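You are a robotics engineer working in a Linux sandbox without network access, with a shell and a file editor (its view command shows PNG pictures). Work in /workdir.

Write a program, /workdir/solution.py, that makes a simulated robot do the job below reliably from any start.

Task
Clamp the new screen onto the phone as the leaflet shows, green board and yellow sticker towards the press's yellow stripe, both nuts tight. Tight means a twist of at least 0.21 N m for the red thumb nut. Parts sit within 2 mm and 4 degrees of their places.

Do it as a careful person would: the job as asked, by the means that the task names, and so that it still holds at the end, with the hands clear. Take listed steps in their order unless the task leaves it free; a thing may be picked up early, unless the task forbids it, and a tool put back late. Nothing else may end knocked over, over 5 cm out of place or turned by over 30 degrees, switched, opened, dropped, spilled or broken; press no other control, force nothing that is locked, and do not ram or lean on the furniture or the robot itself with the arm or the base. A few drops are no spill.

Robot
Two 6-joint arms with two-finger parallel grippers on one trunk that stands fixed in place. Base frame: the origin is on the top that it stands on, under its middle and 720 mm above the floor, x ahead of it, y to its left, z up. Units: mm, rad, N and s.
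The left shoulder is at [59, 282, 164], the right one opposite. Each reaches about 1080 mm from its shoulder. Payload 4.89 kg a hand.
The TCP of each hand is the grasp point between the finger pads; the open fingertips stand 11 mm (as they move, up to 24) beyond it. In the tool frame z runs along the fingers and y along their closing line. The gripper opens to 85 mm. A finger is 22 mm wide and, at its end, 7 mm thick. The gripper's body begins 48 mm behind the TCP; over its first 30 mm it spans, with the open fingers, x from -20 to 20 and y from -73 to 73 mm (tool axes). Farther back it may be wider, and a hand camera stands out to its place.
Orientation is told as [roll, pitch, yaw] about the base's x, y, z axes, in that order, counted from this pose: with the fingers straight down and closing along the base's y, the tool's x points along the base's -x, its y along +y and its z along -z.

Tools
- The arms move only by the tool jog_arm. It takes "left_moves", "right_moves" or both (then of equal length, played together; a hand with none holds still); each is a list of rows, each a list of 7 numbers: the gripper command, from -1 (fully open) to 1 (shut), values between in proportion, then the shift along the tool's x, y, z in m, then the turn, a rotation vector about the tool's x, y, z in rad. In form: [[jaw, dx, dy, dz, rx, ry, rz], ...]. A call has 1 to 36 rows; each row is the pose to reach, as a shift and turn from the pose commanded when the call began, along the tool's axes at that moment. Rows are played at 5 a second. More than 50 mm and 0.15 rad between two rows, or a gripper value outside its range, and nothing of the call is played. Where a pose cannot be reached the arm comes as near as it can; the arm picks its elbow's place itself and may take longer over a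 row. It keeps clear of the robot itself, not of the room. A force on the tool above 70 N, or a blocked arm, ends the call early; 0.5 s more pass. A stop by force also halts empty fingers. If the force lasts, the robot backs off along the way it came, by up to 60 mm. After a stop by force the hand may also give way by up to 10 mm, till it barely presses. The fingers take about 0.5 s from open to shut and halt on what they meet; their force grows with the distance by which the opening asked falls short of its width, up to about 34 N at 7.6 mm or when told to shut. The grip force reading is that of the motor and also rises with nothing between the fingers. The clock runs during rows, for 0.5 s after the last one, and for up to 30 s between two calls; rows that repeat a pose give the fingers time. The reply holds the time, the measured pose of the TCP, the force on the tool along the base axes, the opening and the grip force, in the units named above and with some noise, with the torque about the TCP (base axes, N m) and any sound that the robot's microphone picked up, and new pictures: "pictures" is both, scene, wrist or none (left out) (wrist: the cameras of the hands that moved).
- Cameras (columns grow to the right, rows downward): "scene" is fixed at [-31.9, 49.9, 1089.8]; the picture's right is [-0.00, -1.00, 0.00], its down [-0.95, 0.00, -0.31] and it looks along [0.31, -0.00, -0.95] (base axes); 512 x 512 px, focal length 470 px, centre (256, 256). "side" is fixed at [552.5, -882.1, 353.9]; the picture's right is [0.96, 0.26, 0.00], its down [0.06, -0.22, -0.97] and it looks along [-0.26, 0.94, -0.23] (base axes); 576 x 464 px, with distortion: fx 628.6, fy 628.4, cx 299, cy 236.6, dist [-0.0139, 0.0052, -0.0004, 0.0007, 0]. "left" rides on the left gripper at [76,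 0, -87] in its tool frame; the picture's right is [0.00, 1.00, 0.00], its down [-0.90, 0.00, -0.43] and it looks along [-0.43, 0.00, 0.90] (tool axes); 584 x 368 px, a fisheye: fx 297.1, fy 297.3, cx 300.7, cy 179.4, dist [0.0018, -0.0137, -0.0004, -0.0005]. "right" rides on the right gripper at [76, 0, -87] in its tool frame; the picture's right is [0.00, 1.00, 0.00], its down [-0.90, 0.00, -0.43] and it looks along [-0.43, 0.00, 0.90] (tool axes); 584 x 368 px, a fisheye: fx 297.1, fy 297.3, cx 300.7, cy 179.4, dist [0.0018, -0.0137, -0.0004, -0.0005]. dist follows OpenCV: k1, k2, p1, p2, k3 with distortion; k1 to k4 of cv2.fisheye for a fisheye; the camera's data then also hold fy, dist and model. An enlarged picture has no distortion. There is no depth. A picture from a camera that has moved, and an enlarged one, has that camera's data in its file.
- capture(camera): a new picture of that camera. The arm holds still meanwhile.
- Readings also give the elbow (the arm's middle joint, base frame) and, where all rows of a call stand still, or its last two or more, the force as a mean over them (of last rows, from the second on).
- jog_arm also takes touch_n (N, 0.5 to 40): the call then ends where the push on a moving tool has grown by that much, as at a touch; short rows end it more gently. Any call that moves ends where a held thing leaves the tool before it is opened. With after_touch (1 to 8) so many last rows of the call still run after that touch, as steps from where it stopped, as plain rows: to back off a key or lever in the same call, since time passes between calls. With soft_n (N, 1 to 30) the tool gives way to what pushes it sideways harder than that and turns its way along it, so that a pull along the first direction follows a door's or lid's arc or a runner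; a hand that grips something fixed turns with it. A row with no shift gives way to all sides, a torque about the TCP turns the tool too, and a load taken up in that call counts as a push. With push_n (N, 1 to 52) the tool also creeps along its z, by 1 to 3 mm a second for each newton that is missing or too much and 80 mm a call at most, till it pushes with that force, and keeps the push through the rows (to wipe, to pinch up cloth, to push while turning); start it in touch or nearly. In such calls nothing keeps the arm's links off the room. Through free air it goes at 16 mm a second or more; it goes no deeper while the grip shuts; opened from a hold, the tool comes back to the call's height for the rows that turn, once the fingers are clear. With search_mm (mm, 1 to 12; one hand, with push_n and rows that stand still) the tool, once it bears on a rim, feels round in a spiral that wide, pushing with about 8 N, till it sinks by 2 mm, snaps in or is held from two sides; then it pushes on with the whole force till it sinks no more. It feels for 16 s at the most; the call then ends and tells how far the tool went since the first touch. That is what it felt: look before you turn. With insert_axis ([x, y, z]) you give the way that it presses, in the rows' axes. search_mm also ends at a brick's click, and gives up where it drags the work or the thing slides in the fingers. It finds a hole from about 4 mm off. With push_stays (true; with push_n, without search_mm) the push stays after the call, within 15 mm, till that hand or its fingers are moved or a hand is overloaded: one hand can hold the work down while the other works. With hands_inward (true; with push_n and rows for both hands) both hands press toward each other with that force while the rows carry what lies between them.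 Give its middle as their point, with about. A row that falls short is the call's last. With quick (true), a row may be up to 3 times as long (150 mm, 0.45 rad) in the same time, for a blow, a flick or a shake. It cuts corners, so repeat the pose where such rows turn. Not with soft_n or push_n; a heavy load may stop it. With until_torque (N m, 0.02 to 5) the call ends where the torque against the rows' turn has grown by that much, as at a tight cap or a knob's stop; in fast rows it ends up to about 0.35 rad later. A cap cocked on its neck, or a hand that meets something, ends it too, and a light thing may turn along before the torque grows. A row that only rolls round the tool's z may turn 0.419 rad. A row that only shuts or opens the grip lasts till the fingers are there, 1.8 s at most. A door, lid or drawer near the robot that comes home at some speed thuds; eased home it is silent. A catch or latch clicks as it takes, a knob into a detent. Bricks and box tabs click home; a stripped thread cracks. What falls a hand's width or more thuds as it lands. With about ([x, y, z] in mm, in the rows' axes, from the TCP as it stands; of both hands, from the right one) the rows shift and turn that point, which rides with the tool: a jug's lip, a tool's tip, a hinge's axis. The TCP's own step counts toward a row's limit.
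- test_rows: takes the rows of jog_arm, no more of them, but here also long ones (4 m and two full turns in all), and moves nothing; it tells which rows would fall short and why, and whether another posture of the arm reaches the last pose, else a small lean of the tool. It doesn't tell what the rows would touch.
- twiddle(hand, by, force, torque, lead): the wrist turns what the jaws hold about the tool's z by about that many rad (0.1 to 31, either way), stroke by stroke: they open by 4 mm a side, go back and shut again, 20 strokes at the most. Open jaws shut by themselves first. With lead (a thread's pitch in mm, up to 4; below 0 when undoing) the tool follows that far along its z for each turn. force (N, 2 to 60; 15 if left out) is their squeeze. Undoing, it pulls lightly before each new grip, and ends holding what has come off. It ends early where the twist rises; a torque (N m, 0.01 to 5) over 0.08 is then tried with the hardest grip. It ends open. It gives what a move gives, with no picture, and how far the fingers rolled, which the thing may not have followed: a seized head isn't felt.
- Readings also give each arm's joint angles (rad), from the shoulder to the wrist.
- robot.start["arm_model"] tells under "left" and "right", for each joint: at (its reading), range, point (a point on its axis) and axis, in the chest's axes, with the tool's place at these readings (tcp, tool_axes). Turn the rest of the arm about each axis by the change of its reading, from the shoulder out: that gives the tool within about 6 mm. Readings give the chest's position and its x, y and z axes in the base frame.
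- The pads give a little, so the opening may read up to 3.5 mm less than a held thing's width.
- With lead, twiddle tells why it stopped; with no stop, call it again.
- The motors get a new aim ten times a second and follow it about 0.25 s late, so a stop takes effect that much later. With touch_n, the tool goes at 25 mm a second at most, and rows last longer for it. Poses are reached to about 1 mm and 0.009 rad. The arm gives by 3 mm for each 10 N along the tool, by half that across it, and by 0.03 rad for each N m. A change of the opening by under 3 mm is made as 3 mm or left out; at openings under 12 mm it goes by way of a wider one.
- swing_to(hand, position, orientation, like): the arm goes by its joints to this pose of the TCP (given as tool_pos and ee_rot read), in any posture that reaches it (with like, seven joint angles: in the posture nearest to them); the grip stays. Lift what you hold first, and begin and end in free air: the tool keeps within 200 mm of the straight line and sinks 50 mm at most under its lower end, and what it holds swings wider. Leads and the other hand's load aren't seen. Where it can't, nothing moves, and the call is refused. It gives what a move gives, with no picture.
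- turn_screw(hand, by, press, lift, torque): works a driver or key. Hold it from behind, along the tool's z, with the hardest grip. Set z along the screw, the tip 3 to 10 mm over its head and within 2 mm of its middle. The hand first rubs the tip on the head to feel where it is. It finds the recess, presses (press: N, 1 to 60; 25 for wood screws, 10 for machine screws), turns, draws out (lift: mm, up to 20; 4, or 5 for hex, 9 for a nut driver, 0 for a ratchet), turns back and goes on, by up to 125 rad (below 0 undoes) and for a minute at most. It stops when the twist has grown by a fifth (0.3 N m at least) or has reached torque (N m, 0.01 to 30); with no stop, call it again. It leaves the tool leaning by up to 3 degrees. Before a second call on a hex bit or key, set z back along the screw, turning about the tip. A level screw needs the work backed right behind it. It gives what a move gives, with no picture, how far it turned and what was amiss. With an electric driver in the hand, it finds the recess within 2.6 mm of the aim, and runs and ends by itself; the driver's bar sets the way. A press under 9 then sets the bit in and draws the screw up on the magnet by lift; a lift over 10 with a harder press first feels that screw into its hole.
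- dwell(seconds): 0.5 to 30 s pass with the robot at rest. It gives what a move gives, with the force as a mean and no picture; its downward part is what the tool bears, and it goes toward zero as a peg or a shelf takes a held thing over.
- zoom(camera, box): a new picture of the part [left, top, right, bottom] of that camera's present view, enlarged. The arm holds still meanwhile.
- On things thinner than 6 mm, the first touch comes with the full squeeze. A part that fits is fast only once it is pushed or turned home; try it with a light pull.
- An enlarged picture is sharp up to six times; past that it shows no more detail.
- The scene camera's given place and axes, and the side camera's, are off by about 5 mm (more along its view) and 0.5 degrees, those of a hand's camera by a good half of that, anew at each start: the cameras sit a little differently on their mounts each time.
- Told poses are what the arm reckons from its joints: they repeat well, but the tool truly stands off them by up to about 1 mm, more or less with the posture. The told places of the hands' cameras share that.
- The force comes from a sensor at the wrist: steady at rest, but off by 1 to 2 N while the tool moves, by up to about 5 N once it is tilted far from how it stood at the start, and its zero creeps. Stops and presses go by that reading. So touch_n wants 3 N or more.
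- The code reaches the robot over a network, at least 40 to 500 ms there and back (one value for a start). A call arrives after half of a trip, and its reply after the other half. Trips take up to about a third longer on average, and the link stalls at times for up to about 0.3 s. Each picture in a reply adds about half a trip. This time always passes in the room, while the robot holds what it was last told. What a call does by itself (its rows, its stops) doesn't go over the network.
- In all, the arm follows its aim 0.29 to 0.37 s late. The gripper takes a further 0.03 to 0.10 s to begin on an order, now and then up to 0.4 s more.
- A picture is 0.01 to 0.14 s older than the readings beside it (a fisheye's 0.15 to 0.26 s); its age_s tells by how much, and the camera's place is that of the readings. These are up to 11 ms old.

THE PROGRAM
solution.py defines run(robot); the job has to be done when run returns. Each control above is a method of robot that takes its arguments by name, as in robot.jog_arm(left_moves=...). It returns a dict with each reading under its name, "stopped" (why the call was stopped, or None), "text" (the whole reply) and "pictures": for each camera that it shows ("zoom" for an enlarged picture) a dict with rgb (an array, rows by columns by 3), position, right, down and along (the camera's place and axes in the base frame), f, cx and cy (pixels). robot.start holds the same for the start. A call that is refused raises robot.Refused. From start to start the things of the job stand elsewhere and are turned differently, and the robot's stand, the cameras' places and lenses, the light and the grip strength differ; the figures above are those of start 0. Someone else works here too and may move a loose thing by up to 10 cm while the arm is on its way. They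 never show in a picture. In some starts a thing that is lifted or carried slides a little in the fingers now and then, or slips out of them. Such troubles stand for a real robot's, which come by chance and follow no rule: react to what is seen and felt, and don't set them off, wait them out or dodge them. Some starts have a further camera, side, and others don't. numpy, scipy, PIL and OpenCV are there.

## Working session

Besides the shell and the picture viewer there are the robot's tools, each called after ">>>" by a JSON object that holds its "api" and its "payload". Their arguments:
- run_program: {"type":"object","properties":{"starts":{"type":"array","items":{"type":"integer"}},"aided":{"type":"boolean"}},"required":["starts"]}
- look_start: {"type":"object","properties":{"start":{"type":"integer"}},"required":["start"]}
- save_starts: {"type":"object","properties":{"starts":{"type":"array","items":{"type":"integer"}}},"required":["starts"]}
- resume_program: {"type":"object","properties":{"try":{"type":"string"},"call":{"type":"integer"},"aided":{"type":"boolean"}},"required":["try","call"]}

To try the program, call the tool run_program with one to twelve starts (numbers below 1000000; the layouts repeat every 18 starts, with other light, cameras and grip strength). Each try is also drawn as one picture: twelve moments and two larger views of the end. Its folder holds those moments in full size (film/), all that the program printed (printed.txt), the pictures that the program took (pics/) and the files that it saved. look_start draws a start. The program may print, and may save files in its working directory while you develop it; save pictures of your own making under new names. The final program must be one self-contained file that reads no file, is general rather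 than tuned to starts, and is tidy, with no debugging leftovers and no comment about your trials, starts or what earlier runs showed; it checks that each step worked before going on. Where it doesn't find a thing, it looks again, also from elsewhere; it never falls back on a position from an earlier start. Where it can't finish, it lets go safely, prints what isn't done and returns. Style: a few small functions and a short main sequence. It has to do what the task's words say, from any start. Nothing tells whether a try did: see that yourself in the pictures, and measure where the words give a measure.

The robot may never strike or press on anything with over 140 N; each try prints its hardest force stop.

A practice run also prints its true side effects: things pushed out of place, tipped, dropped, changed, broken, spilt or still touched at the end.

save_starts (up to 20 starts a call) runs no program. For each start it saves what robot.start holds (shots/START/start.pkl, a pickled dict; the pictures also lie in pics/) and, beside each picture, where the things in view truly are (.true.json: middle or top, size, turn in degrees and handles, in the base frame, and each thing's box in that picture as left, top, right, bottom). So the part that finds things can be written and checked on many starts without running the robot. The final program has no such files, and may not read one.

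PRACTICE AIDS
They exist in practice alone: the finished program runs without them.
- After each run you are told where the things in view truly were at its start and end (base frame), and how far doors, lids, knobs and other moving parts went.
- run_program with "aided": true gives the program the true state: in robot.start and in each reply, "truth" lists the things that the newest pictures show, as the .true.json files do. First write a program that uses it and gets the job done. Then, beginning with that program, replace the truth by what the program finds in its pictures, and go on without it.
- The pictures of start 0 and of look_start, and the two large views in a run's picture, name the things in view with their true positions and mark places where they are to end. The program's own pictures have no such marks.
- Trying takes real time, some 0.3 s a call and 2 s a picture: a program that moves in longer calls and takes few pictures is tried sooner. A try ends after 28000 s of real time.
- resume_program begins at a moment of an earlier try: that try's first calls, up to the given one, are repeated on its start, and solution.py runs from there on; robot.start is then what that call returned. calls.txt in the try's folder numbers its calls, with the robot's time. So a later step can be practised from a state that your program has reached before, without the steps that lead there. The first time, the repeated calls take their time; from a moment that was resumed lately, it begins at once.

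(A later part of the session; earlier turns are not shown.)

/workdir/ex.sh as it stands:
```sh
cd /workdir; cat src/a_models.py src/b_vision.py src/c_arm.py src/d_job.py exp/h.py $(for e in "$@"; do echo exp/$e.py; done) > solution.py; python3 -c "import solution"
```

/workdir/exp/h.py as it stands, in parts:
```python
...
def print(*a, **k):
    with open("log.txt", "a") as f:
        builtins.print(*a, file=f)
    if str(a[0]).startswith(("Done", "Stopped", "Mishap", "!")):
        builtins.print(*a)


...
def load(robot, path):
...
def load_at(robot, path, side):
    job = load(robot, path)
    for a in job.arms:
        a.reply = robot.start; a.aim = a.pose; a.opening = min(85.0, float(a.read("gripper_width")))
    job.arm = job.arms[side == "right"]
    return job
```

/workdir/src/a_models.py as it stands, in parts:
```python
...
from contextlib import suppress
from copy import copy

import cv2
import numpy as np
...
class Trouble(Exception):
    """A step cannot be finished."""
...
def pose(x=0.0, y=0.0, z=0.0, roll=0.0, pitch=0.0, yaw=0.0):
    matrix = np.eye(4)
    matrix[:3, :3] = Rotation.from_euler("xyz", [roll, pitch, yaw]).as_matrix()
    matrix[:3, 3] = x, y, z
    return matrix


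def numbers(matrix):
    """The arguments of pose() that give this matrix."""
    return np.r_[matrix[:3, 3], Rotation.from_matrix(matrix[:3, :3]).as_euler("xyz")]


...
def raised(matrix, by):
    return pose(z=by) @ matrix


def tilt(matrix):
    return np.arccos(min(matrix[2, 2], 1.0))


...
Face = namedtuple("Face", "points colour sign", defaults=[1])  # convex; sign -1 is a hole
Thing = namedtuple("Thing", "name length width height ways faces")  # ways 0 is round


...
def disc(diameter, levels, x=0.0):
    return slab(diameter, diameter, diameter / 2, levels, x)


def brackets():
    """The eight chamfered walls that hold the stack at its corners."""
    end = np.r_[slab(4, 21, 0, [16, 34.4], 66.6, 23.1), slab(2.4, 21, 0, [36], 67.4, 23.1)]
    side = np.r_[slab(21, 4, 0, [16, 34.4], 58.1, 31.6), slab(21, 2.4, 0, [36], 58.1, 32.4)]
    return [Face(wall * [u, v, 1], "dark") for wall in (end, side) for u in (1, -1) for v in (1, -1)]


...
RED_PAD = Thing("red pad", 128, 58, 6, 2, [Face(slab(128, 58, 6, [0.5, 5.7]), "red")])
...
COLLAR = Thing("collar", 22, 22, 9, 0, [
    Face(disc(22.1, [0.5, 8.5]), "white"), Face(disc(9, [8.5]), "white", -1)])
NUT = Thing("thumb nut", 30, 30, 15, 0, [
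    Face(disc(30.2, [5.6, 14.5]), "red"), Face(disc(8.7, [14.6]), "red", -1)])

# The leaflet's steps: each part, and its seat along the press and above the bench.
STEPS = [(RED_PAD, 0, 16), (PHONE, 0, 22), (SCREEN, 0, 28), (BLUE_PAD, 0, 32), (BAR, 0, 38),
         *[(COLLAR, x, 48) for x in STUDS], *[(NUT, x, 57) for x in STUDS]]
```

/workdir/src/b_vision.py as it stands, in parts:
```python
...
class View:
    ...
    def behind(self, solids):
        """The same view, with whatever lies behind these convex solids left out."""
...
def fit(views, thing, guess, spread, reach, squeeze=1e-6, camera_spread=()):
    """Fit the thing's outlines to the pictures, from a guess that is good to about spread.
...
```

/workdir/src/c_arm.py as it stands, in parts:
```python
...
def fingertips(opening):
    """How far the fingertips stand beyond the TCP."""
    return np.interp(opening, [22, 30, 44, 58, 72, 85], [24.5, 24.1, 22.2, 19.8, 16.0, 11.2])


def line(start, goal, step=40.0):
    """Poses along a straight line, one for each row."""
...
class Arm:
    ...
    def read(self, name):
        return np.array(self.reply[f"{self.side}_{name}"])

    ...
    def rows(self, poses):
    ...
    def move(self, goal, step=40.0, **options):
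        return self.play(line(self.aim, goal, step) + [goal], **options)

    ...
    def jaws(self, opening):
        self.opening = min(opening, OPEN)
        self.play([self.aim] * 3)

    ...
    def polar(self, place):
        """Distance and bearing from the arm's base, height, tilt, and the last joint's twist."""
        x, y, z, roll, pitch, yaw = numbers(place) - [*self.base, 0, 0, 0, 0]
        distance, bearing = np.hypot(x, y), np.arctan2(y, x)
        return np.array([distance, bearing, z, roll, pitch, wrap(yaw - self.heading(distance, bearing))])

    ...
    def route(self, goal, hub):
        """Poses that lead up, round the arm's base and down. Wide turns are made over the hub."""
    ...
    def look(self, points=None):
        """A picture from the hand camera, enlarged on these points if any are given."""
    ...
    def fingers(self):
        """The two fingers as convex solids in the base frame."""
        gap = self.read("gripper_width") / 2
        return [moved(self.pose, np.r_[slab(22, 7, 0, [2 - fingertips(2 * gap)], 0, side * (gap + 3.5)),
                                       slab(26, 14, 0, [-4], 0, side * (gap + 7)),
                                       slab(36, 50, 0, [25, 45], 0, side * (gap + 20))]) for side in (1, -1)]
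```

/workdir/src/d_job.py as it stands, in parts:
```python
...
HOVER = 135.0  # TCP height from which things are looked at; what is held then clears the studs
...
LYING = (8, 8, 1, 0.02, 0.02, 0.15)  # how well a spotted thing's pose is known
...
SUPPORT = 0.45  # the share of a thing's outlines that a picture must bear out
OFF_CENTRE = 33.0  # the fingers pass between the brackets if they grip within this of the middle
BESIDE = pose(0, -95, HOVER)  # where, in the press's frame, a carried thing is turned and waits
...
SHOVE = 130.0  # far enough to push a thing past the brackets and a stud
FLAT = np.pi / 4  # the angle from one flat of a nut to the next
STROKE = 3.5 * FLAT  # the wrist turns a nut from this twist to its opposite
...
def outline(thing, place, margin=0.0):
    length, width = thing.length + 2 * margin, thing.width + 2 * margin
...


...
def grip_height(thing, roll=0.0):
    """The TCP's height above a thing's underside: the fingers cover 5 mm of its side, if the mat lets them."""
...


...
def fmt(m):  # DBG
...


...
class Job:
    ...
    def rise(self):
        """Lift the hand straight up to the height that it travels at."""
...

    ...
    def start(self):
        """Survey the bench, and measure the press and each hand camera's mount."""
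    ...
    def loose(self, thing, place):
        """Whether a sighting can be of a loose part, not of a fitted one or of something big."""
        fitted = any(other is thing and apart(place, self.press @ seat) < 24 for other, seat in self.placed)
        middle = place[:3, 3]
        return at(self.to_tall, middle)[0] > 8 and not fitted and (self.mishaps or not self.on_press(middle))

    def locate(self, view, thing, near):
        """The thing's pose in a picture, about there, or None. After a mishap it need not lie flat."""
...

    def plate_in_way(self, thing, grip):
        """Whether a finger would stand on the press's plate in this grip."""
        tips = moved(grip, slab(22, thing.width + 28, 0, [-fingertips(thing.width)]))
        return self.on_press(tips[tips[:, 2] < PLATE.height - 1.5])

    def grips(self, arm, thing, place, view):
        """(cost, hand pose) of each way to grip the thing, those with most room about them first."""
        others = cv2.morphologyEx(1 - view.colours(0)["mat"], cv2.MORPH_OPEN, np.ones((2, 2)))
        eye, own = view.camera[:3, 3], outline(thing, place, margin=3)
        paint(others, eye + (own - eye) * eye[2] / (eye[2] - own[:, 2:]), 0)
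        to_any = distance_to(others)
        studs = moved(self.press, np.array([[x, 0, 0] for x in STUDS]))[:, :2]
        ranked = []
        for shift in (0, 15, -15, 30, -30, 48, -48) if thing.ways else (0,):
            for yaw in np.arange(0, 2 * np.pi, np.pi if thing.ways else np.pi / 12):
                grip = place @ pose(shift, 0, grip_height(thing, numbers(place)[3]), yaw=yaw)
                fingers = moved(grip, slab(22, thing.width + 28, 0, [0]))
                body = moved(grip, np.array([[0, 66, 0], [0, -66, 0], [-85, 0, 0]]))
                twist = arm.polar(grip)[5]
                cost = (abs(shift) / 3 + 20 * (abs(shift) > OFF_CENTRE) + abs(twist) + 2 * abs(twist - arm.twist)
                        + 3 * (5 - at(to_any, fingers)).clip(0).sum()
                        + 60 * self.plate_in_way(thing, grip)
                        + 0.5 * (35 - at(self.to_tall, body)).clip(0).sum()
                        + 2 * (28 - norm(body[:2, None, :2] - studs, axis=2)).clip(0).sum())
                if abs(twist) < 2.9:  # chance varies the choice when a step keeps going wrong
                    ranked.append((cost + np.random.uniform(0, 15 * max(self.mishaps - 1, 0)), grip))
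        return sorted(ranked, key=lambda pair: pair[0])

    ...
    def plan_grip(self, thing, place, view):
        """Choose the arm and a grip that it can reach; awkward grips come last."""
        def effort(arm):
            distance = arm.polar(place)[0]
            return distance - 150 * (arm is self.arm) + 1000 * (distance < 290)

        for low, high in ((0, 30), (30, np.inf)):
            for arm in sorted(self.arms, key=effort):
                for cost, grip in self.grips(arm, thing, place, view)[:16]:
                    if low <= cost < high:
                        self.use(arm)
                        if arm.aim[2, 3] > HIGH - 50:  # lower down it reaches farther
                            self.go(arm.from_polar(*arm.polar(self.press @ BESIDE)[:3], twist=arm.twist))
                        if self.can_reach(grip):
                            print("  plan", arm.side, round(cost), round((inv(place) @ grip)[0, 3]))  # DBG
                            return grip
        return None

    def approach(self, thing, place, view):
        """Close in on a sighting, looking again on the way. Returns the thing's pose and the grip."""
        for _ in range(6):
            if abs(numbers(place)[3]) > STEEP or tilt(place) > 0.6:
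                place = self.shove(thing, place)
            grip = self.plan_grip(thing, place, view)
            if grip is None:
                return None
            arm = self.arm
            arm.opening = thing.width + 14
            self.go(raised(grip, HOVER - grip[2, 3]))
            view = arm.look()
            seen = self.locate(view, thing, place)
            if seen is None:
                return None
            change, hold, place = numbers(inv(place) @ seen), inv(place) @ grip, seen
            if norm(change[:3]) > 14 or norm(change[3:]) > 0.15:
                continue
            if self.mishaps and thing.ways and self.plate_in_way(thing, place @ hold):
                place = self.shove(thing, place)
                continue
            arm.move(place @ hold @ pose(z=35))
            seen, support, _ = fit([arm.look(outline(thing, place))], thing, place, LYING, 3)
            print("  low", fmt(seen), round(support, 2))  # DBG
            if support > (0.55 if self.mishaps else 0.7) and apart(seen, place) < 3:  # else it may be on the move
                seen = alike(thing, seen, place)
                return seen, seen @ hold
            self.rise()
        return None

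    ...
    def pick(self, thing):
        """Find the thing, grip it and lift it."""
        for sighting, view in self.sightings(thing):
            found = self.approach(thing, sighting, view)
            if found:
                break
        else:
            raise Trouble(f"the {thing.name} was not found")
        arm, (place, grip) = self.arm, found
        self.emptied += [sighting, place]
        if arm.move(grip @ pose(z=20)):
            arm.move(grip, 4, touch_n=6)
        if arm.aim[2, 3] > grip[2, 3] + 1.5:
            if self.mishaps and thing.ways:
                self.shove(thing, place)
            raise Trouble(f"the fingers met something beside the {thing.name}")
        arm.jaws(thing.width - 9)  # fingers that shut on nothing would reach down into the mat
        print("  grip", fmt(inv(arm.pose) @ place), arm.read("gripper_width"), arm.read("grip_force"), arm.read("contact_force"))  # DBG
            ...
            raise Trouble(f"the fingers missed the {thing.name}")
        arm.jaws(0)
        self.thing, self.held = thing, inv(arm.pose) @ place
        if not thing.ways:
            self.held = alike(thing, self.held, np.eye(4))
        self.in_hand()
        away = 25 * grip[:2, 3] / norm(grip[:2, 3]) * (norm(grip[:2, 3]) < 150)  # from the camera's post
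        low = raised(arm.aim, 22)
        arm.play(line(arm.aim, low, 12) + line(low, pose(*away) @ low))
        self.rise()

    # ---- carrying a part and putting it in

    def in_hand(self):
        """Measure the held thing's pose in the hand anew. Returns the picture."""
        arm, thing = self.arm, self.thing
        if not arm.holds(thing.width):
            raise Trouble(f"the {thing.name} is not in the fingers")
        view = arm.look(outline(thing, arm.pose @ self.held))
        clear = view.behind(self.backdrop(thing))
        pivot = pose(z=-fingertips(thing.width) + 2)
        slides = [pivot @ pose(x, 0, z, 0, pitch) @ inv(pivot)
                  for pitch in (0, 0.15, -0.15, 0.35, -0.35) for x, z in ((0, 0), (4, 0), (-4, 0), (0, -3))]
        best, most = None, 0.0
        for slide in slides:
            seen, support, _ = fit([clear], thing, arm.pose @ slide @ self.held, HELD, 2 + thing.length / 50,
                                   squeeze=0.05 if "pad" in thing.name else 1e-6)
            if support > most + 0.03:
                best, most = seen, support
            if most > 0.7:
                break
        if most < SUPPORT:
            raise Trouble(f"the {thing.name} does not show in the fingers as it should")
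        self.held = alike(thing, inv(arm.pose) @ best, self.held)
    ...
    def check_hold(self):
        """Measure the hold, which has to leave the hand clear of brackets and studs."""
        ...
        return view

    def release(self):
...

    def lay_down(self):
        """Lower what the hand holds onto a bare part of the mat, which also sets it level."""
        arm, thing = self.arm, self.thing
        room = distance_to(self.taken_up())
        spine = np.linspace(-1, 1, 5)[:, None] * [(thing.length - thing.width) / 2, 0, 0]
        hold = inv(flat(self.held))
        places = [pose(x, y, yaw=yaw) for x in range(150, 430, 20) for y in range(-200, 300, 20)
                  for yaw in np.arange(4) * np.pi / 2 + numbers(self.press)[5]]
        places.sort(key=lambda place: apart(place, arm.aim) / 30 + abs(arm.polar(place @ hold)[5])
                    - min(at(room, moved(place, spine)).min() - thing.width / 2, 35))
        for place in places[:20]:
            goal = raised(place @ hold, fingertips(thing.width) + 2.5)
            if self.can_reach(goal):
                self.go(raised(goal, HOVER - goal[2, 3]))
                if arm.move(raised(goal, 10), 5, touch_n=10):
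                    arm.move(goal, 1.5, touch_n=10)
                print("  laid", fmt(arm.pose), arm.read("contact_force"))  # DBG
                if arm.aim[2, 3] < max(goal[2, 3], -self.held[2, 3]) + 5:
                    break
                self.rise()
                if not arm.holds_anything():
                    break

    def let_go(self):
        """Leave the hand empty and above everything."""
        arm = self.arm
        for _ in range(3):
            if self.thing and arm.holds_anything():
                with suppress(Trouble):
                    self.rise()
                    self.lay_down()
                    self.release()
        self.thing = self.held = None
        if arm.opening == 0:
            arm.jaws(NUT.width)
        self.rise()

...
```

View /workdir/runs/072_start91/film.png

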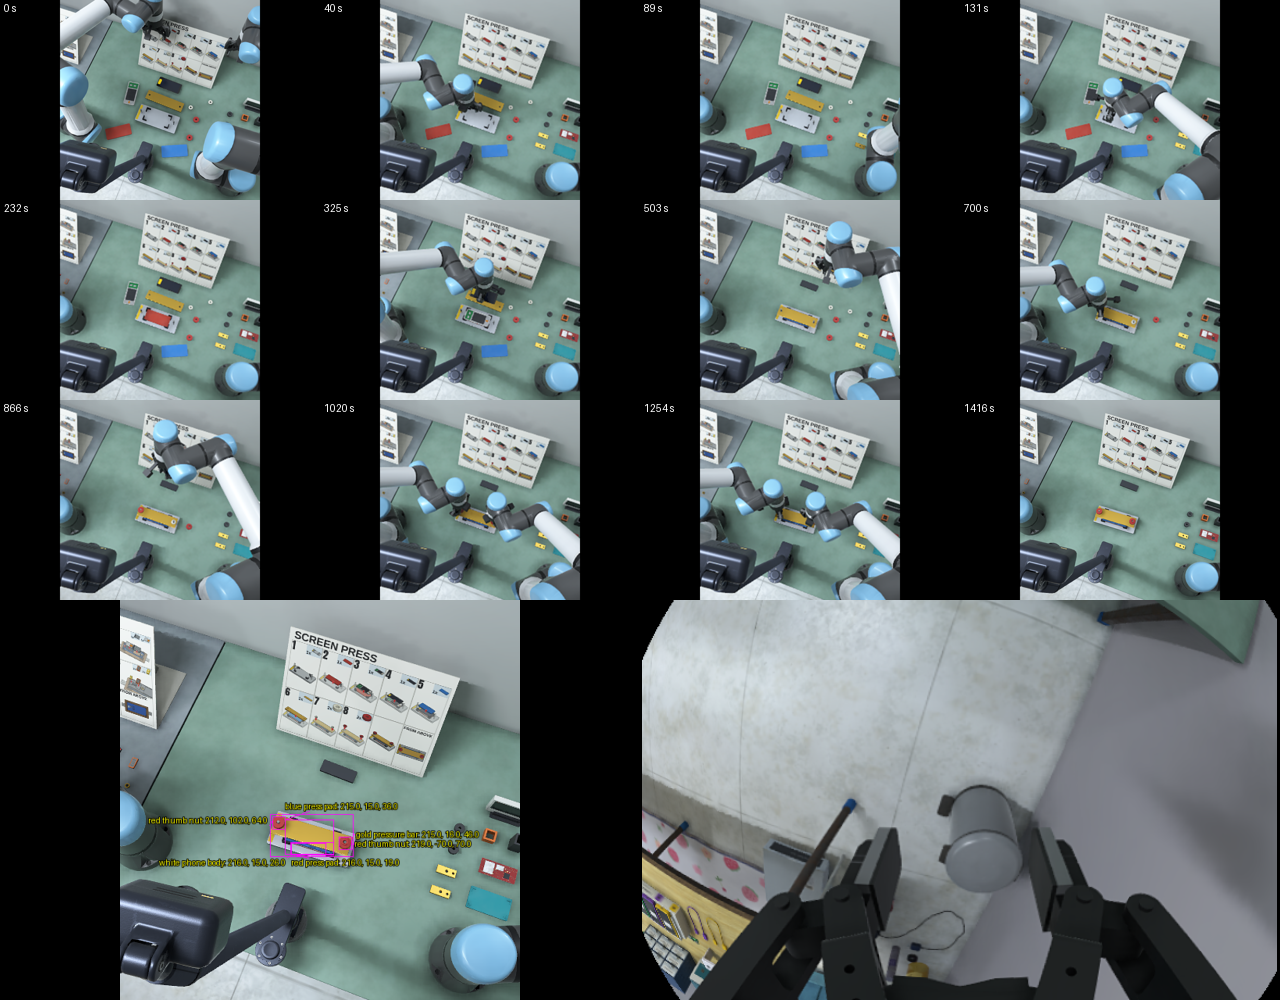

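```bash
cd /workdir && ls runs/072_start91/pics | grep -v json | awk -F_ '$1>=370' | tr '\n' ' ' | cut -c1-1500; sed -n '385,470p' runs/072_start91/calls.txt | grep -n -i "zoom\|capture" | cut -c1-100
```

```text
370_zoom.png 377_zoom.png 383_zoom.png 389_zoom.png 396_zoom.png 402_zoom.png 408_zoom.png 414_zoom.png 429_right.png 431_zoom.png 436_zoom.png 441_zoom.png 449_zoom.png 450_zoom.png 452_zoom.png 453_zoom.png 455_zoom.png 456_zoom.png 460_right.png 463_right.png 467_right.png 470_right.png 473_right.png 476_right.png 478_zoom.png 483_zoom.png 489_zoom.png 490_zoom.png 493_zoom.png 494_zoom.png 497_zoom.png 501_zoom.png 502_zoom.png 506_zoom.png 507_zoom.png 510_zoom.png 516_zoom.png 529_zoom.png 532_zoom.png 568_zoom.png 571_zoom.png 607_zoom.png 610_zoom.png 646_zoom.png 649_zoom.png 684_zoom.png 688_zoom.png 723_zoom.png 726_zoom.png 762_zoom.png 765_zoom.png 801_zoom.png 804_zoom.png 
3:387 832.1 s zoom
8:392 844.5 s zoom
16:400 855.5 s zoom
17:401 855.9 s zoom
19:403 857.8 s zoom
20:404 858.2 s zoom
22:406 860.4 s zoom
23:407 860.7 s zoom
26:410 870.0 s capture
29:413 878.5 s capture
33:417 885.5 s capture
36:420 888.7 s capture
39:423 891.9 s capture
42:426 895.1 s capture
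44:428 897.8 s zoom
49:433 904.4 s zoom
54:438 920.8 s zoom
55:439 921.2 s zoom
58:442 924.5 s zoom
59:443 925.1 s zoom
62:446 929.1 s zoom
66:450 934.1 s zoom
67:451 934.4 s zoom
71:455 939.0 s zoom
72:456 939.4 s zoom
75:459 946.7 s zoom
81:465 959.2 s zoom
```

```bash
cd /workdir && P=runs/072_start91/pics; python3 mont.py /tmp/m.png 4 0.6 $P/431_zoom.png $P/436_zoom.png $P/476_right.png $P/478_zoom.png $P/483_zoom.png $P/493_zoom.png $P/497_zoom.png $P/502_zoom.png $P/507_zoom.png $P/510_zoom.png $P/516_zoom.png $P/532_zoom.png; cat mont.py | head -20
```

```text
import sys,glob
from PIL import Image
def mont(fs,out,cols=3,scale=1.0):
    ims=[Image.open(f).convert('RGB') if isinstance(f,str) else Image.fromarray(f) for f in fs]
    ims=[i.resize((int(i.width*scale),int(i.height*scale)),Image.LANCZOS) if scale!=1 else i for i in ims]
    w=max(i.width for i in ims);h=max(i.height for i in ims)
    M=Image.new('RGB',(w*min(cols,len(ims)),h*((len(ims)+cols-1)//cols)))
    for k,i in enumerate(ims): M.paste(i,(w*(k%cols),h*(k//cols)))
    M.save(out)
if __name__=='__main__':
    mont(sys.argv[4:],sys.argv[1],int(sys.argv[2]),float(sys.argv[3]))
```

View /tmp/m.png

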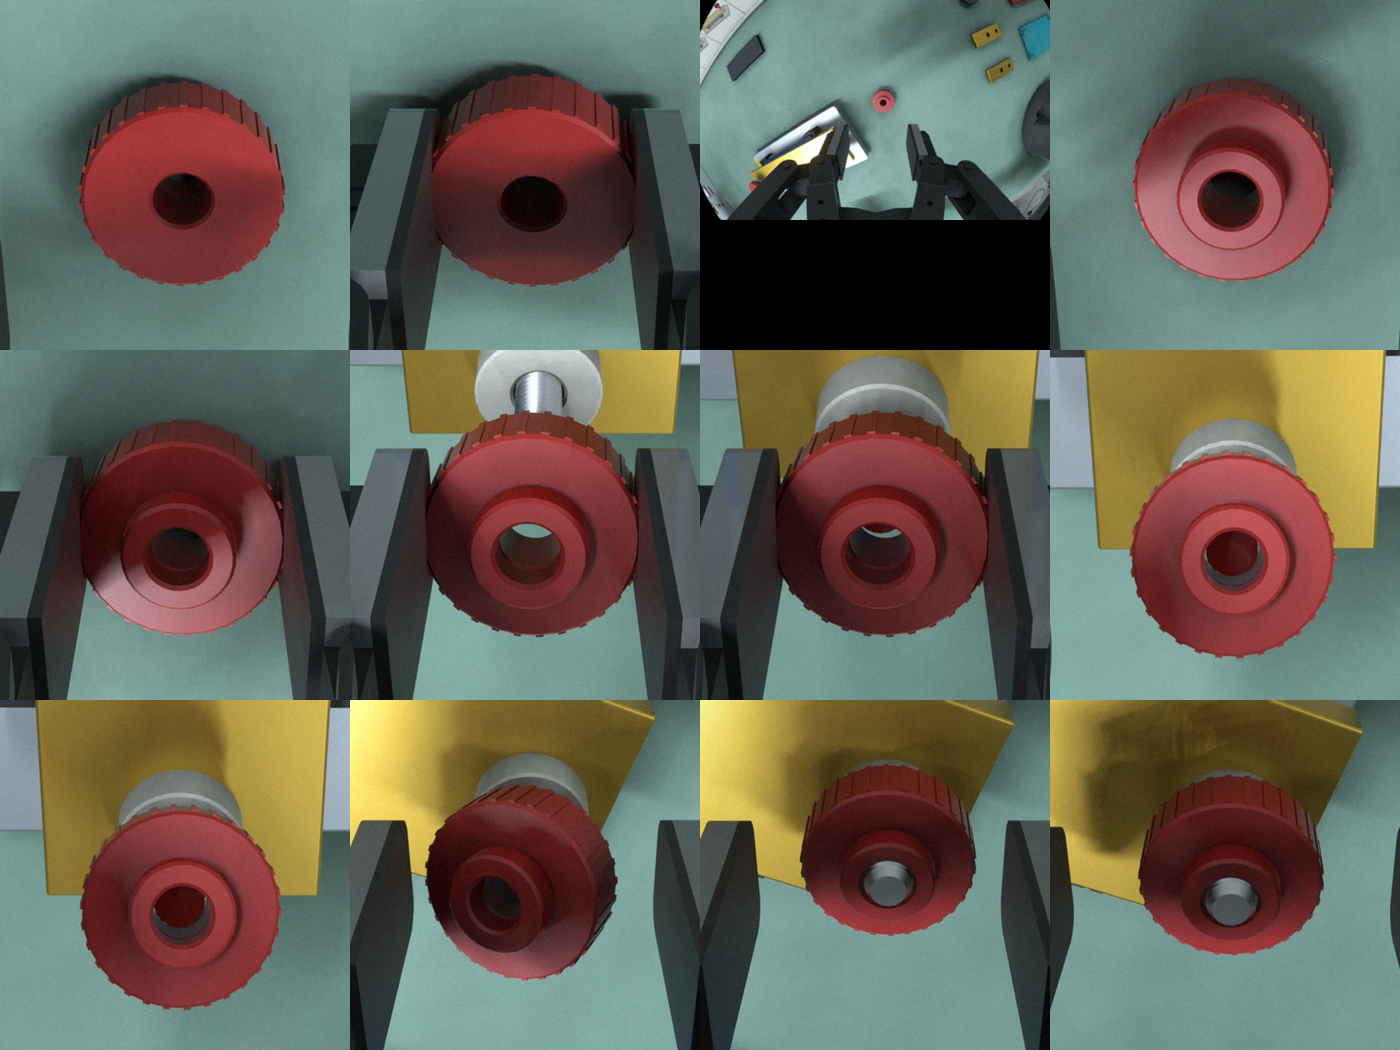

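```bash
cd /workdir && python3 -c "
import pickle,numpy as np
np.set_printoptions(suppress=True,precision=3,linewidth=150)
s=pickle.load(open('shots/2/start.pkl','rb'))
for side in ('left','right'):
    m=s['arm_model'][side]
    for k,v in m.items(): print(side,k,np.array(v).tolist())
print(s['chest position'] if 'chest position' in s else [k for k in s])
"; cat exp/h.py | head -130
```

```text
left at [0.05393, -0.11345, 0.0, 1.67307, 1.55928, 1.57062, 0.05341]
left range [[-2.96706, 2.96706], [-1.65806, 1.95477], [0.0, 0.0], [0.03491, 2.86234], [-1.15192, 4.76475], [-2.96706, 2.96706], [-3.05433, 3.05433]]
left point [[60.0, 420.0, 0.0], [52.6, 282.2, 0.0], [52.6, 282.2, 0.0], [11.6, 415.6, 422.3], [403.0, 394.5, 426.7], [396.1, 267.6, 426.7], [496.0, 262.2, 326.6]]
left axis [[0.0, 0.0, -1.0], [0.054, 0.9985, 0.0], [0.0, 0.0, 0.0], [0.054, 0.9985, 0.0], [-0.054, -0.9985, 0.0], [0.9985, -0.054, -0.0003], [0.0003, 0.0001, 1.0]]
left slides [False, False, False, False, False, False, False]
left tcp [495.9, 262.2, 184.6]
left tool_axes [[-1.0, 0.0005, 0.0003], [0.0005, 1.0, -0.0001], [-0.0003, -0.0001, -1.0]]
right at [0.12968, -0.01239, 0.0, 1.82474, 1.81235, 1.5701, 0.13107]
right range [[-2.96706, 2.96706], [-1.65806, 1.95477], [0.0, 0.0], [0.03491, 2.86234], [-1.15192, 4.76475], [-2.96706, 2.96706], [-3.05433, 3.05433]]
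right point [[60.0, -420.0, 0.0], [42.1, -283.2, 0.0], [42.1, -283.2, 0.0], [53.9, -413.7, 425.0], [431.3, -364.5, 331.2], [414.8, -238.6, 331.2], [514.0, -225.6, 231.2]]
right axis [[0.0, 0.0, 1.0], [-0.1294, 0.9916, 0.0], [0.0, 0.0, 0.0], [-0.1294, 0.9916, 0.0], [0.1294, -0.9916, 0.0], [-0.9916, -0.1294, 0.0001], [-0.0002, 0.0007, -1.0]]
right slides [False, False, False, False, False, False, False]
right tcp [514.0, -225.5, 89.2]
right tool_axes [[-1.0, 0.0013, 0.0002], [0.0013, 1.0, 0.0007], [-0.0002, 0.0007, -1.0]]
[0.2, 0.1, 163.9]


# ---- practice harness
import pickle, os, builtins


def print(*a, **k):
    with open("log.txt", "a") as f:
        builtins.print(*a, file=f)
    if str(a[0]).startswith(("Done", "Stopped", "Mishap", "!")):
        builtins.print(*a)


KNOWN = {"head pan, tilt", "hardest press of base, trunk or arm so far", "stops so far", "stopped", "text", "time", "pictures", "truth", "fingers rolled", "strokes", "zoom", "capture", "taken", "enlarged"}


class Counting:
    def __init__(self, robot, count=0):
        self._robot, self.count = robot, count
        self.start, self.Refused = robot.start, robot.Refused

    def __getattr__(self, name):
        def call(**kw):
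            self.count += 1
            reply = getattr(self._robot, name)(**kw)
            if reply.get("stopped") and "asked" not in reply["stopped"]:
                print("  STOP", self.count, name, reply["stopped"])
            hp = str(reply.get("hardest press of base, trunk or arm so far"))
            if hp != "None" and hp != self.__dict__.get("hp"):
                self.hp = hp
                print("-> arm press", self.count, hp[:150])
            for key in reply:
                if name not in ("zoom", "capture", "test_rows") and key not in KNOWN and not key.startswith(("left_", "right_", "chest", "left joints", "right joints")):
                    print("  KEY", self.count, name, key, str(reply[key])[:200])
            return reply
        return call


def save(job, name):
    robot = job.robot
    job.robot = job.arms[0].robot = job.arms[1].robot = None
    views = job.overviews
    job.overviews = [(v.data, v.camera) for v in views]
    state = dict(job.__dict__); state["arms"] = [a.__dict__ for a in job.arms]; state["arm"] = job.arms.index(job.arm)
    state["placed"] = [(t.name, s) for t, s in job.placed]; state["thing"] = job.thing and job.thing.name
    pickle.dump((robot.count, state), open(f"state_{name}.pkl", "wb"))
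    job.overviews = views
    job.robot = job.arms[0].robot = job.arms[1].robot = robot
    print("saved", name, "at call", robot.count)


def load(robot, path):
    count, state = pickle.load(open(path, "rb"))
    robot = Counting(robot, count)
    job = Job.__new__(Job); job.mishaps = 0; job.__dict__.update(state); job.robot = robot
    things = {t.name: t for t, _, _ in STEPS}
    job.arms = []
    for d in state["arms"]:
        a = Arm.__new__(Arm); a.__dict__.update(d); a.robot = robot; job.arms.append(a)
    job.arm = job.arms[state["arm"]]
    job.overviews = [View(*v) for v in state["overviews"]]
    job.placed = [(things[n], s) for n, s in state["placed"]]; job.thing = things.get(state["thing"])
    return job


_install, _tighten, _run = Job.install, Job.tighten, run


def install(self, *a, **k):
    save(self, len(self.placed))
    return _install(self, *a, **k)


def tighten(self, *a, **k):
    save(self, len(self.placed))
    return _tighten(self, *a, **k)


Job.install, Job.tighten = install, tighten


def find_state(robot):
    import glob
    for f in sorted(glob.glob("/workdir/runs/*/state_*.pkl"), reverse=True):
        c, st = pickle.load(open(f, "rb"))
        r = st["arms"][st["arm"]]["reply"]
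        if abs(r["time"] - robot.start["time"]) < 6 and all(norm(np.subtract(r[k + "_tool_pos"], robot.start[k + "_tool_pos"])) < 3 for k in ("left", "right")):
            print("state", f, c); return f


def carry_on(job, upto=10):
    try:
        for thing, x, z in STEPS[len(job.placed):upto]:
            print("=====", thing.name, job.arm.reply["time"])
            job.install(thing, x, z)
        if upto > 9:
            job.tighten()
        print("Done")
    except Trouble as t:
        print("Stopped", t)


def run(robot):
    if robot.start["time"] > 1:
        job = load(robot, find_state(robot))
        carry_on(job, globals().get("UPTO", 10))
        job.withdraw()
    else:
        _run(Counting(robot))


def load_at(robot, path, side):
    job = load(robot, path)
    for a in job.arms:
        a.reply = robot.start; a.aim = a.pose; a.opening = min(85.0, float(a.read("gripper_width")))
    job.arm = job.arms[side == "right"]
    return job
```

View /workdir/runs/072_start92/film.png

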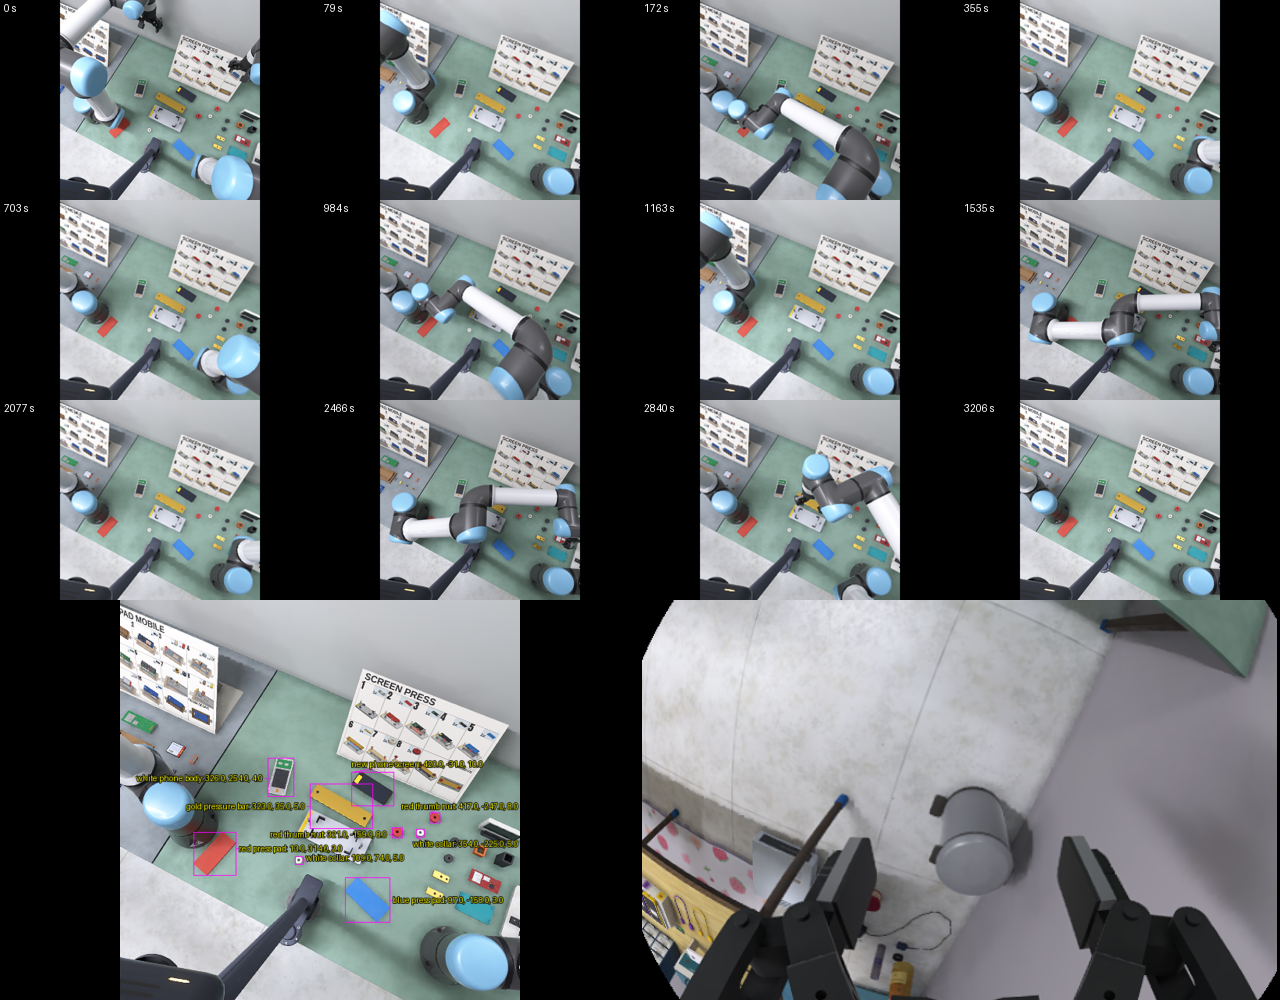

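```bash
cd /workdir && sed -n '44,75p' runs/072_start92/calls.txt | cut -c1-120; cat exp/r.py exp/r63.py
```

```text
44 150.7 s zoom
45 156.3 s test_rows
46 161.9 s jog_arm
47 163.2 s jog_arm
48 163.3 s capture
49 166.2 s jog_arm
50 166.3 s zoom
51 168.1 s jog_arm
52 168.3 s test_rows
53 169.6 s jog_arm
54 169.8 s capture
55 171.5 s test_rows
56 171.6 s test_rows
57 177.3 s jog_arm
58 182.8 s jog_arm
59 188.4 s jog_arm
60 193.9 s jog_arm
61 194.9 s jog_arm
62 200.4 s jog_arm
63 206.0 s jog_arm
64 210.1 s jog_arm
65 213.9 s jog_arm
66 214.0 s test_rows
67 219.6 s jog_arm
68 225.2 s jog_arm
69 230.5 s jog_arm
70 236.1 s jog_arm
71 241.6 s jog_arm
72 245.8 s jog_arm
73 249.5 s jog_arm
74 249.7 s test_rows
75 249.8 s test_rows


_pick = Job.pick


def run(robot):
    job = load_at(robot, STATE, SIDE)
    job.arm.opening = 0
    first = [True]

    def pick(self, thing):
        if first:
            first.pop()
            raise Trouble("slipped")
        return _pick(self, thing)
    Job.pick = pick
    carry_on(job, UPTO)
    job.withdraw()
STATE, SIDE, UPTO = "/workdir/runs/067_start63/state_0.pkl", "right", 3
```

```bash
cd /workdir && cat > exp/q92.py <<'EOF'


def run(robot):
    job = load_at(robot, "/workdir/runs/072_start92/state_0.pkl", "right")
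    arm = job.arm
    arm.opening = 72
    place = pose(12.2, 314.7, 0, yaw=np.radians(167.6))
    print("! at", fmt(arm.pose))
    for shift in (0, -30, 30, -48, 48):
        for yaw in (0, np.pi):
            grip = place @ pose(shift, 0, grip_height(RED_PAD), yaw=yaw)
            above = raised(grip, HOVER - grip[2, 3])
            poses = arm.route(above, job.press @ BESIDE) + line(above, grip)
            some = poses[::-(len(poses) // 30 + 1)][::-1]
            t = job.robot.test_rows(**arm.rows(some))["text"]
            print("!", shift, yaw, arm.polar(grip).round(2), len(some), t[:420].replace("\n", " "))
EOF
bash ex.sh q92
```

```text
(no output)
```

>>> {"api": "resume_program", "payload": {"try": "072_start92", "call": 54}}

```text
start 92: the program ran to its end; ended at 171 s after 10 calls; force stops 0; side effects: none; picture: runs/073_start92/film.png
truly, at the start (base frame, mm): red press pad middle [42.0, 244.0, 3.0], turned 162.0 degrees; white phone body middle [326.0, 254.0, 4.0], turned -165.0 degrees; new phone screen middle [420.0, -31.0, 10.0], turned -99.0 degrees; blue press pad middle [97.0, -158.0, 3.0], turned 73.0 degrees; gold pressure bar middle [323.0, 35.0, 5.0], turned -95.0 degrees; white collar middle [354.0, -225.0, 5.0], turned 172.0 degrees; white collar middle [109.0, 74.0, 5.0], turned 108.0 degrees; red thumb nut middle [321.0, -159.0, 8.0], turned -93.0 degrees; red thumb nut middle [417.0, -247.0, 8.0], turned -122.0 degrees; screen press leaflet middle [582.0, -81.0, 133.0], turned -89.0 degrees; small white monitor middle [455.0, -435.0, 43.0], turned -90.0 degrees; black thumb nut middle [373.0, -330.0, 8.0], turned -90.0 degrees; monitor rest middle [455.0, -435.0, 9.0], turned -90.0 degrees; short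 orange spacer middle [380.0, -407.0, 10.0], turned -90.0 degrees; black thumb nut middle [315.0, -330.0, 8.0], turned -90.0 degrees; long black spacer middle [380.0, -475.0, 28.0], turned -90.0 degrees
truly, at the end (base frame, mm): red press pad middle [13.0, 314.0, 3.0], turned 168.0 degrees; white phone body middle [326.0, 254.0, 4.0], turned -165.0 degrees; new phone screen middle [420.0, -31.0, 10.0], turned -99.0 degrees; blue press pad middle [97.0, -158.0, 3.0], turned 73.0 degrees; gold pressure bar middle [323.0, 35.0, 5.0], turned -95.0 degrees; white collar middle [354.0, -225.0, 5.0], turned 172.0 degrees; white collar middle [109.0, 74.0, 5.0], turned 108.0 degrees; red thumb nut middle [321.0, -159.0, 8.0], turned -93.0 degrees; red thumb nut middle [417.0, -247.0, 8.0], turned -122.0 degrees; screen press middle [222.0, 10.0, 37.0], turned -90.0 degrees; gold vibration motor middle [185.0, 530.0, 3.0], turned -90.0 degrees; black phone camera middle [185.0, 580.0, 3.0], turned -90.0 degrees; orange ringer middle [250.0, 545.0, 3.0], turned -90.0 degrees; yellow torch lamp middle [185.0, 630.0, 3.0], turned -90.0 degrees
6.25   1.64  20.8    0.     0.     1.48] 8 right hand would fall short: row 2, 3, 4, 5, 6, 7, 8 (row 2: the arm would meet the other arm; short by 13.0 mm and 0.017 rad; no clear posture reaches the last pose from here)
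! 0 3.141592653589793 [736.25   1.64  20.8    0.     0.    -1.66] 20 right hand would fall short: row 18, 19, 20 (row 18: the arm would meet the other arm; short by 42.0 mm and 0.052 rad; no clear posture reaches the last pose from here)
! -30 0 [728.49   1.6   20.8    0.     0.     1.52] 8 right hand would fall short: row 2, 3, 4, 5, 6, 7, 8 (row 2: the arm would meet the other arm; short by 11.0 mm and 0.017 rad; no clear posture reaches the last pose from here)
! -30 3.141592653589793 [728.49   1.6   20.8    0.     0.    -1.62] 30 right hand would fall short: row 27, 28, 29, 30 (row 27: the arm would meet the other arm; short by 20.0 mm and 0.035 rad; no clear posture reaches the last pose from here)
! 30 0 [745.14   1.67  20.8    0.     0.     1.44] 9 right hand would fall short: row 3, 4, 5, 6, 7, 8, 9 (row 3: the arm would meet the other arm; short by 24.0 mm and 0.035 rad; no clear posture reaches the last pose from here)
! 30 3.141592653589793 [745.14   1.67  20.8    0.     0.    -1.7 ] 21 right hand would fall short: row 19, 20, 21 (row 19: the arm would meet the other arm; short by 65.0 mm and 0.105 rad; no clear posture reaches the last pose from here)
! -48 0 [724.39   1.57  20.8    0.     0.     1.54] 8 right hand would fall short: row 2, 3, 4, 5, 6, 7, 8 (row 2: the arm would meet the other arm; short by 9.0 mm and 0.017 rad; no clear posture reaches the last pose from here)
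! -48 3.141592653589793 [724.39   1.57  20.8    0.     0.    -1.6 ] 30 right hand would fall short: row 27, 28, 29, 30 (row 27: the arm would meet the other arm; short by 8.0 mm and 0.017 rad; no clear posture reaches the last pose from here)
! 48 0 [751.     1.7   20.8    0.     0.     1.41] 9 right hand would fall short: row 3, 4, 5, 6, 7, 8, 9 (row 3: the arm would meet the other arm; short by 27.0 mm and 0.017 rad; no clear posture reaches the last pose from here; it does with the tool turned by [0.506, -0.105, 0.0] rad about the base axes)
! 48 3.141592653589793 [751.     1.7   20.8    0.     0.    -1.73] 21 right hand would fall short: row 19, 20, 21 (row 19: the arm would meet the other arm; short by 81.0 mm and 0.122 rad; no clear posture reaches the last pose from here; it does with the tool turned by [0.506, -0.105, 0.0] rad about the base axes)
```

```bash
cd /workdir && for d in runs/0[4-7]*; do [ -f $d/log.txt ] && awk -v d=$d '/^=====/{s=$2" "$3} /STOP.*left the tool/{print d, s}' $d/log.txt; done | awk '{print $2}' | sort | uniq -c; for d in runs/0[4-7]*; do [ -f $d/log.txt ] && grep -H "^Stopped" $d/log.txt | cut -c1-110; done; ls -d runs/0[4-7]* | wc -l; grep -l "collar is not in\|nut is not in" runs/0[4-7]*/log.txt
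```

```text
      5 
     15 blue
      1 collar
     21 phone
      9 pressure
     18 red
      3 screen
      3 thumb
runs/041_start1/log.txt:Stopped: the press could not be measured. Not done: fit the red pad, fit the phone bod
runs/041_start12/log.txt:Stopped: the phone body could not be fitted. Not done: fit the phone body, fit the sc
runs/051_start19/log.txt:Stopped: the nuts did not get tight. Not done: tighten the nuts.
runs/051_start25/log.txt:Stopped: the nuts did not get tight. Not done: tighten the nuts.
runs/052_start19/log.txt:Stopped the press could not be measured
runs/056_start40/log.txt:Stopped: the press could not be measured. Not done: fit the red pad, fit the phone bo
runs/056_start50/log.txt:Stopped: the press could not be measured. Not done: fit the red pad, fit the phone bo
runs/060_start69/log.txt:Stopped the right arm could not get through
runs/062_start39/log.txt:Stopped: the right arm stopped in row 3 (right hand): the held thing left the tool; t
runs/069_start77/log.txt:Stopped: the red pad could not be fitted. Not done: fit the red pad, fit the phone bo
runs/069_start85/log.txt:Stopped: the red pad could not be fitted. Not done: fit the red pad, fit the phone bo
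runs/072_start91/log.txt:Stopped: the nuts did not get tight. Not done: tighten the nuts.
runs/072_start92/log.txt:Stopped: the red pad could not be fitted. Not done: fit the red pad, fit the phone bo
103
runs/041_start10/log.txt
runs/064_start42/log.txt
runs/066_start62/log.txt
runs/072_start91/log.txt
```

```bash
cd /workdir && cat lib2.py; cat runs/072_start91/pics/478_zoom.json | head -40 | tr -d '\n ' | cut -c1-600; sed -n '386,430p' runs/072_start91/calls.txt | tr '\n' ';'
```

```text
import json,glob,pickle,sys
exec(open('/workdir/src/a_models.py').read()+open('/workdir/src/b_vision.py').read()+open('/workdir/src/c_arm.py').read()+open('/workdir/src/d_job.py').read())
from PIL import Image
def pic(path):
    d=json.load(open(path.replace('.png','.json'))); d['rgb']=np.array(Image.open(path).convert('RGB')); return d
{"position":[281.0,-184.6,158.0],"right":[-0.4856,-0.873,-0.0451],"down":[-0.8479,0.4578,0.2672],"along":[-0.2126,0.168,-0.9626],"f":1754.6,"cx":320.8,"cy":230.2,"age_s":0.258}
386 831.9 s jog_arm;387 832.1 s zoom;388 835.2 s jog_arm;389 836.7 s jog_arm;390 842.3 s jog_arm;391 844.3 s jog_arm;392 844.5 s zoom;393 846.1 s jog_arm;394 847.5 s jog_arm;395 848.9 s jog_arm;396 850.5 s jog_arm;397 851.7 s jog_arm;398 853.9 s jog_arm;399 855.3 s jog_arm;400 855.5 s zoom;401 855.9 s zoom;402 857.6 s jog_arm;403 857.8 s zoom;404 858.2 s zoom;405 860.2 s jog_arm;406 860.4 s zoom;407 860.7 s zoom;408 866.4 s jog_arm;409 869.9 s jog_arm;410 870.0 s capture;411 875.8 s jog_arm;412 878.4 s jog_arm;413 878.5 s capture;414 882.7 s jog_arm;415 882.9 s test_rows;416 885.3 s jog_arm;417 885.5 s capture;418 886.9 s test_rows;419 888.5 s jog_arm;420 888.7 s capture;421 890.1 s test_rows;422 891.8 s jog_arm;423 891.9 s capture;424 893.3 s test_rows;425 894.9 s jog_arm;426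 895.1 s capture;427 897.7 s jog_arm;428 897.8 s zoom;429 899.2 s jog_arm;430 901.2 s jog_arm;
```

```bash
cd /workdir && rm -rf src_old72 && cp -r src src_old72 && python3 - <<'EOF'
import re
def sub(path, old, new, count=1):
    s = open(path).read()
    assert s.count(old) >= 1, (path, old)
    assert count != 1 or s.count(old) == 1, (path, old, s.count(old))
    open(path, "w").write(s.replace(old, new))
A, D = "src/a_models.py", "src/d_job.py"
sub(A, '''Thing = namedtuple("Thing", "name length width height ways faces")  # ways 0 is round
''', '''Thing = namedtuple("Thing", "name length width height ways faces quarters", defaults=[0])  # ways 0 is round
''')
sub(A, '''def brackets():''', '''def on_edge(thing):
    """A round part as it stands on its rim."""
    rim = disc(thing.width, [-4.2, 4.2])[:, ::-1] + [0, 0, thing.width / 2]
    return Thing(thing.name, 9, thing.width, thing.width, 2, [Face(rim, thing.faces[0].colour)], quarters=1)


def brackets():''')
sub(A, '''
# The leaflet's steps''', '''
# How a round part may lie after a fall, so many quarter turns from upright.
FALLEN = [on_edge(COLLAR), on_edge(NUT),
          NUT._replace(faces=[Face(disc(30.2, [0.5, 9.4]), "red"), NUT.faces[1]], quarters=2)]

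# The leaflet's steps''')

sub(D, '''OFF_CENTRE = 33.0''', '''HOLDS = [(0, 0)] + [(way * shift, way * lean) for way in (1, -1)  # where along a long thing, and how far aslant
                    for shift, lean in ((15, 0), (30, 0), (48, 0), (48, 0.4))]
OFF_CENTRE = 33.0''')
sub(D, '''        for shift in (0, 15, -15, 30, -30, 48, -48) if thing.ways else (0,):
            for yaw in np.arange(0, 2 * np.pi, np.pi if thing.ways else np.pi / 12):
                grip = place @ pose(shift, 0, grip_height(thing, numbers(place)[3]), yaw=yaw)
''', '''        height = grip_height(thing, numbers(place)[3])
        for shift, lean in HOLDS if thing.length > thing.width else HOLDS[:1]:
            for yaw in np.arange(0, 2 * np.pi, np.pi if thing.ways else np.pi / 12):
                grip = place @ pose(shift, 0, 10 * abs(lean), pitch=lean) @ pose(z=height, yaw=yaw)
''')
sub(D, '''                cost = (abs(shift) / 3 + 20 * (abs(shift) > OFF_CENTRE) + abs(twist) + 2 * abs(twist - arm.twist)
''', '''                cost = (abs(shift) / 3 + 20 * (abs(shift) > OFF_CENTRE) + 200 * abs(lean)
                        + abs(twist) + 2 * abs(twist - arm.twist)
''')
sub(D, "self.grips(arm, thing, place, view)[:16]", "self.grips(arm, thing, place, view)[:18]")
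sub(D, "fitted = any(other is thing and apart", "fitted = any(other.name == thing.name and apart")
sub(D, '''    def plate_in_way(self''', '''    def posture(self, thing, near):
        """Which way up a round part lies after a fall: the shape that fits it best, and that shape's pose."""
        view = self.arm.look(outline(thing, near, margin=20)).behind(self.arm.fingers())
        fits = [(SUPPORT, thing, near)]
        for shape in [thing] + [shape for shape in FALLEN if shape.name == thing.name]:
            for yaw, reach in product(np.arange(6) * np.pi / 6 if shape.ways else [0], (4, 10)):
                seen, support, _ = fit([view], shape, near @ pose(yaw=yaw), LYING, reach)
                fits.append((support - tilt(seen) - abs(seen[2, 3] - near[2, 3]) / 30, shape, seen))
        print("  posture", [(q, round(max([s for s, t, _ in fits[1:] if t.quarters == q] or [0]), 2)) for q in range(3)], fmt(max(fits, key=lambda hit: hit[0])[2]))  # DBG
        return max(fits, key=lambda hit: hit[0])[1:]

    def plate_in_way(self''')
sub(A, "from copy import copy\n", "from copy import copy\nfrom itertools import product\n")
sub(D, '''looking again on the way. Returns the thing's pose and the grip."""''', '''looking again on the way. Returns the thing as it lies, its pose and the grip."""''')
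sub(D, '''            view = arm.look()
            seen = self.locate(view, thing, place)
''', '''            view = arm.look()
            if self.mishaps and not thing.ways and not thing.quarters:
                shape, seen = self.posture(thing, place)
                if shape.quarters:
                    thing, place = shape, seen
                    continue
            seen = self.locate(view, thing, place)
''')
sub(D, "                return seen, seen @ hold\n", "                return thing, seen, seen @ hold\n")
sub(D, "        arm, (place, grip) = self.arm, found\n", "        arm, (thing, place, grip) = self.arm, found\n")
sub(D, '''line(low, pose(*away) @ low))
        self.rise()
''', '''line(low, pose(*away) @ low))
        self.rise()
        if thing.quarters:
            self.turn_over()
            raise Trouble(f"the {thing.name} had to be turned over")
        self.check_hold()

    def turn_over(self):
        """Set the held round part down beside the press, and right it by quarter turns, gripping it aslant."""
        arm, thing = self.arm, self.thing
        self.lay_down([self.press @ pose(x, -125, yaw=yaw) for x in range(-150, 151, 25) for yaw in (0, np.pi)])
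        place = pose(*(arm.pose @ self.held)[:2, 3], yaw=numbers(arm.pose)[5])
        self.release()
        for middle in [thing.height / 2, thing.width / 2][:thing.quarters]:
            hold = pose(1.3 * middle - 15.5, 0, fingertips(thing.width) - 3)  # a finger's corner just clears the mat
            for z, lean, opening in ((middle, SLANT, 0), (5, SLANT - np.pi / 2, thing.width + 12)):
                above = place @ pose(z=45, pitch=lean) @ hold
                if not arm.move(above):
                    raise Trouble(f"the {thing.name} could not be turned over")
                arm.move(raised(above, z - 45), 1.5, touch_n=4)
                print("  slant", fmt(inv(place) @ arm.pose @ inv(hold)), arm.read("contact_force"), arm.read("gripper_width"))  # DBG
                arm.jaws(opening)
                arm.look()  # DBG
                arm.move(above, 10)
''')
sub(D, '''    def lay_down(self):
        """Lower what the hand holds onto a bare part of the mat, which also sets it level."""''', '''    def lay_down(self, places):
        """Lower what the hand holds onto the mat at the barest of these places, which also sets it level."""''')
sub(D, '''        places = [pose(x, y, yaw=yaw) for x in range(150, 430, 20) for y in range(-200, 300, 20)
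                  for yaw in np.arange(4) * np.pi / 2 + numbers(self.press)[5]]
''', '')
sub(D, '''                    self.lay_down()
''', '''                    self.lay_down([pose(x, y, yaw=numbers(self.press)[5] + way * np.pi / 2)
                                   for x, y, way in product(range(150, 430, 20), range(-200, 300, 20), range(4))])
''')
sub(D, "FLAT = np.pi / 4", "SLANT = 0.87  # how far the hand may lean away from its camera, close above the mat\nFLAT = np.pi / 4")
EOF
cat > exp/r91.py <<'EOF'
STATE, SIDE, UPTO = "/workdir/runs/072_start91/state_8.pkl", "right", 10
EOF
bash ex.sh r r91
```

```text
(no output)
```

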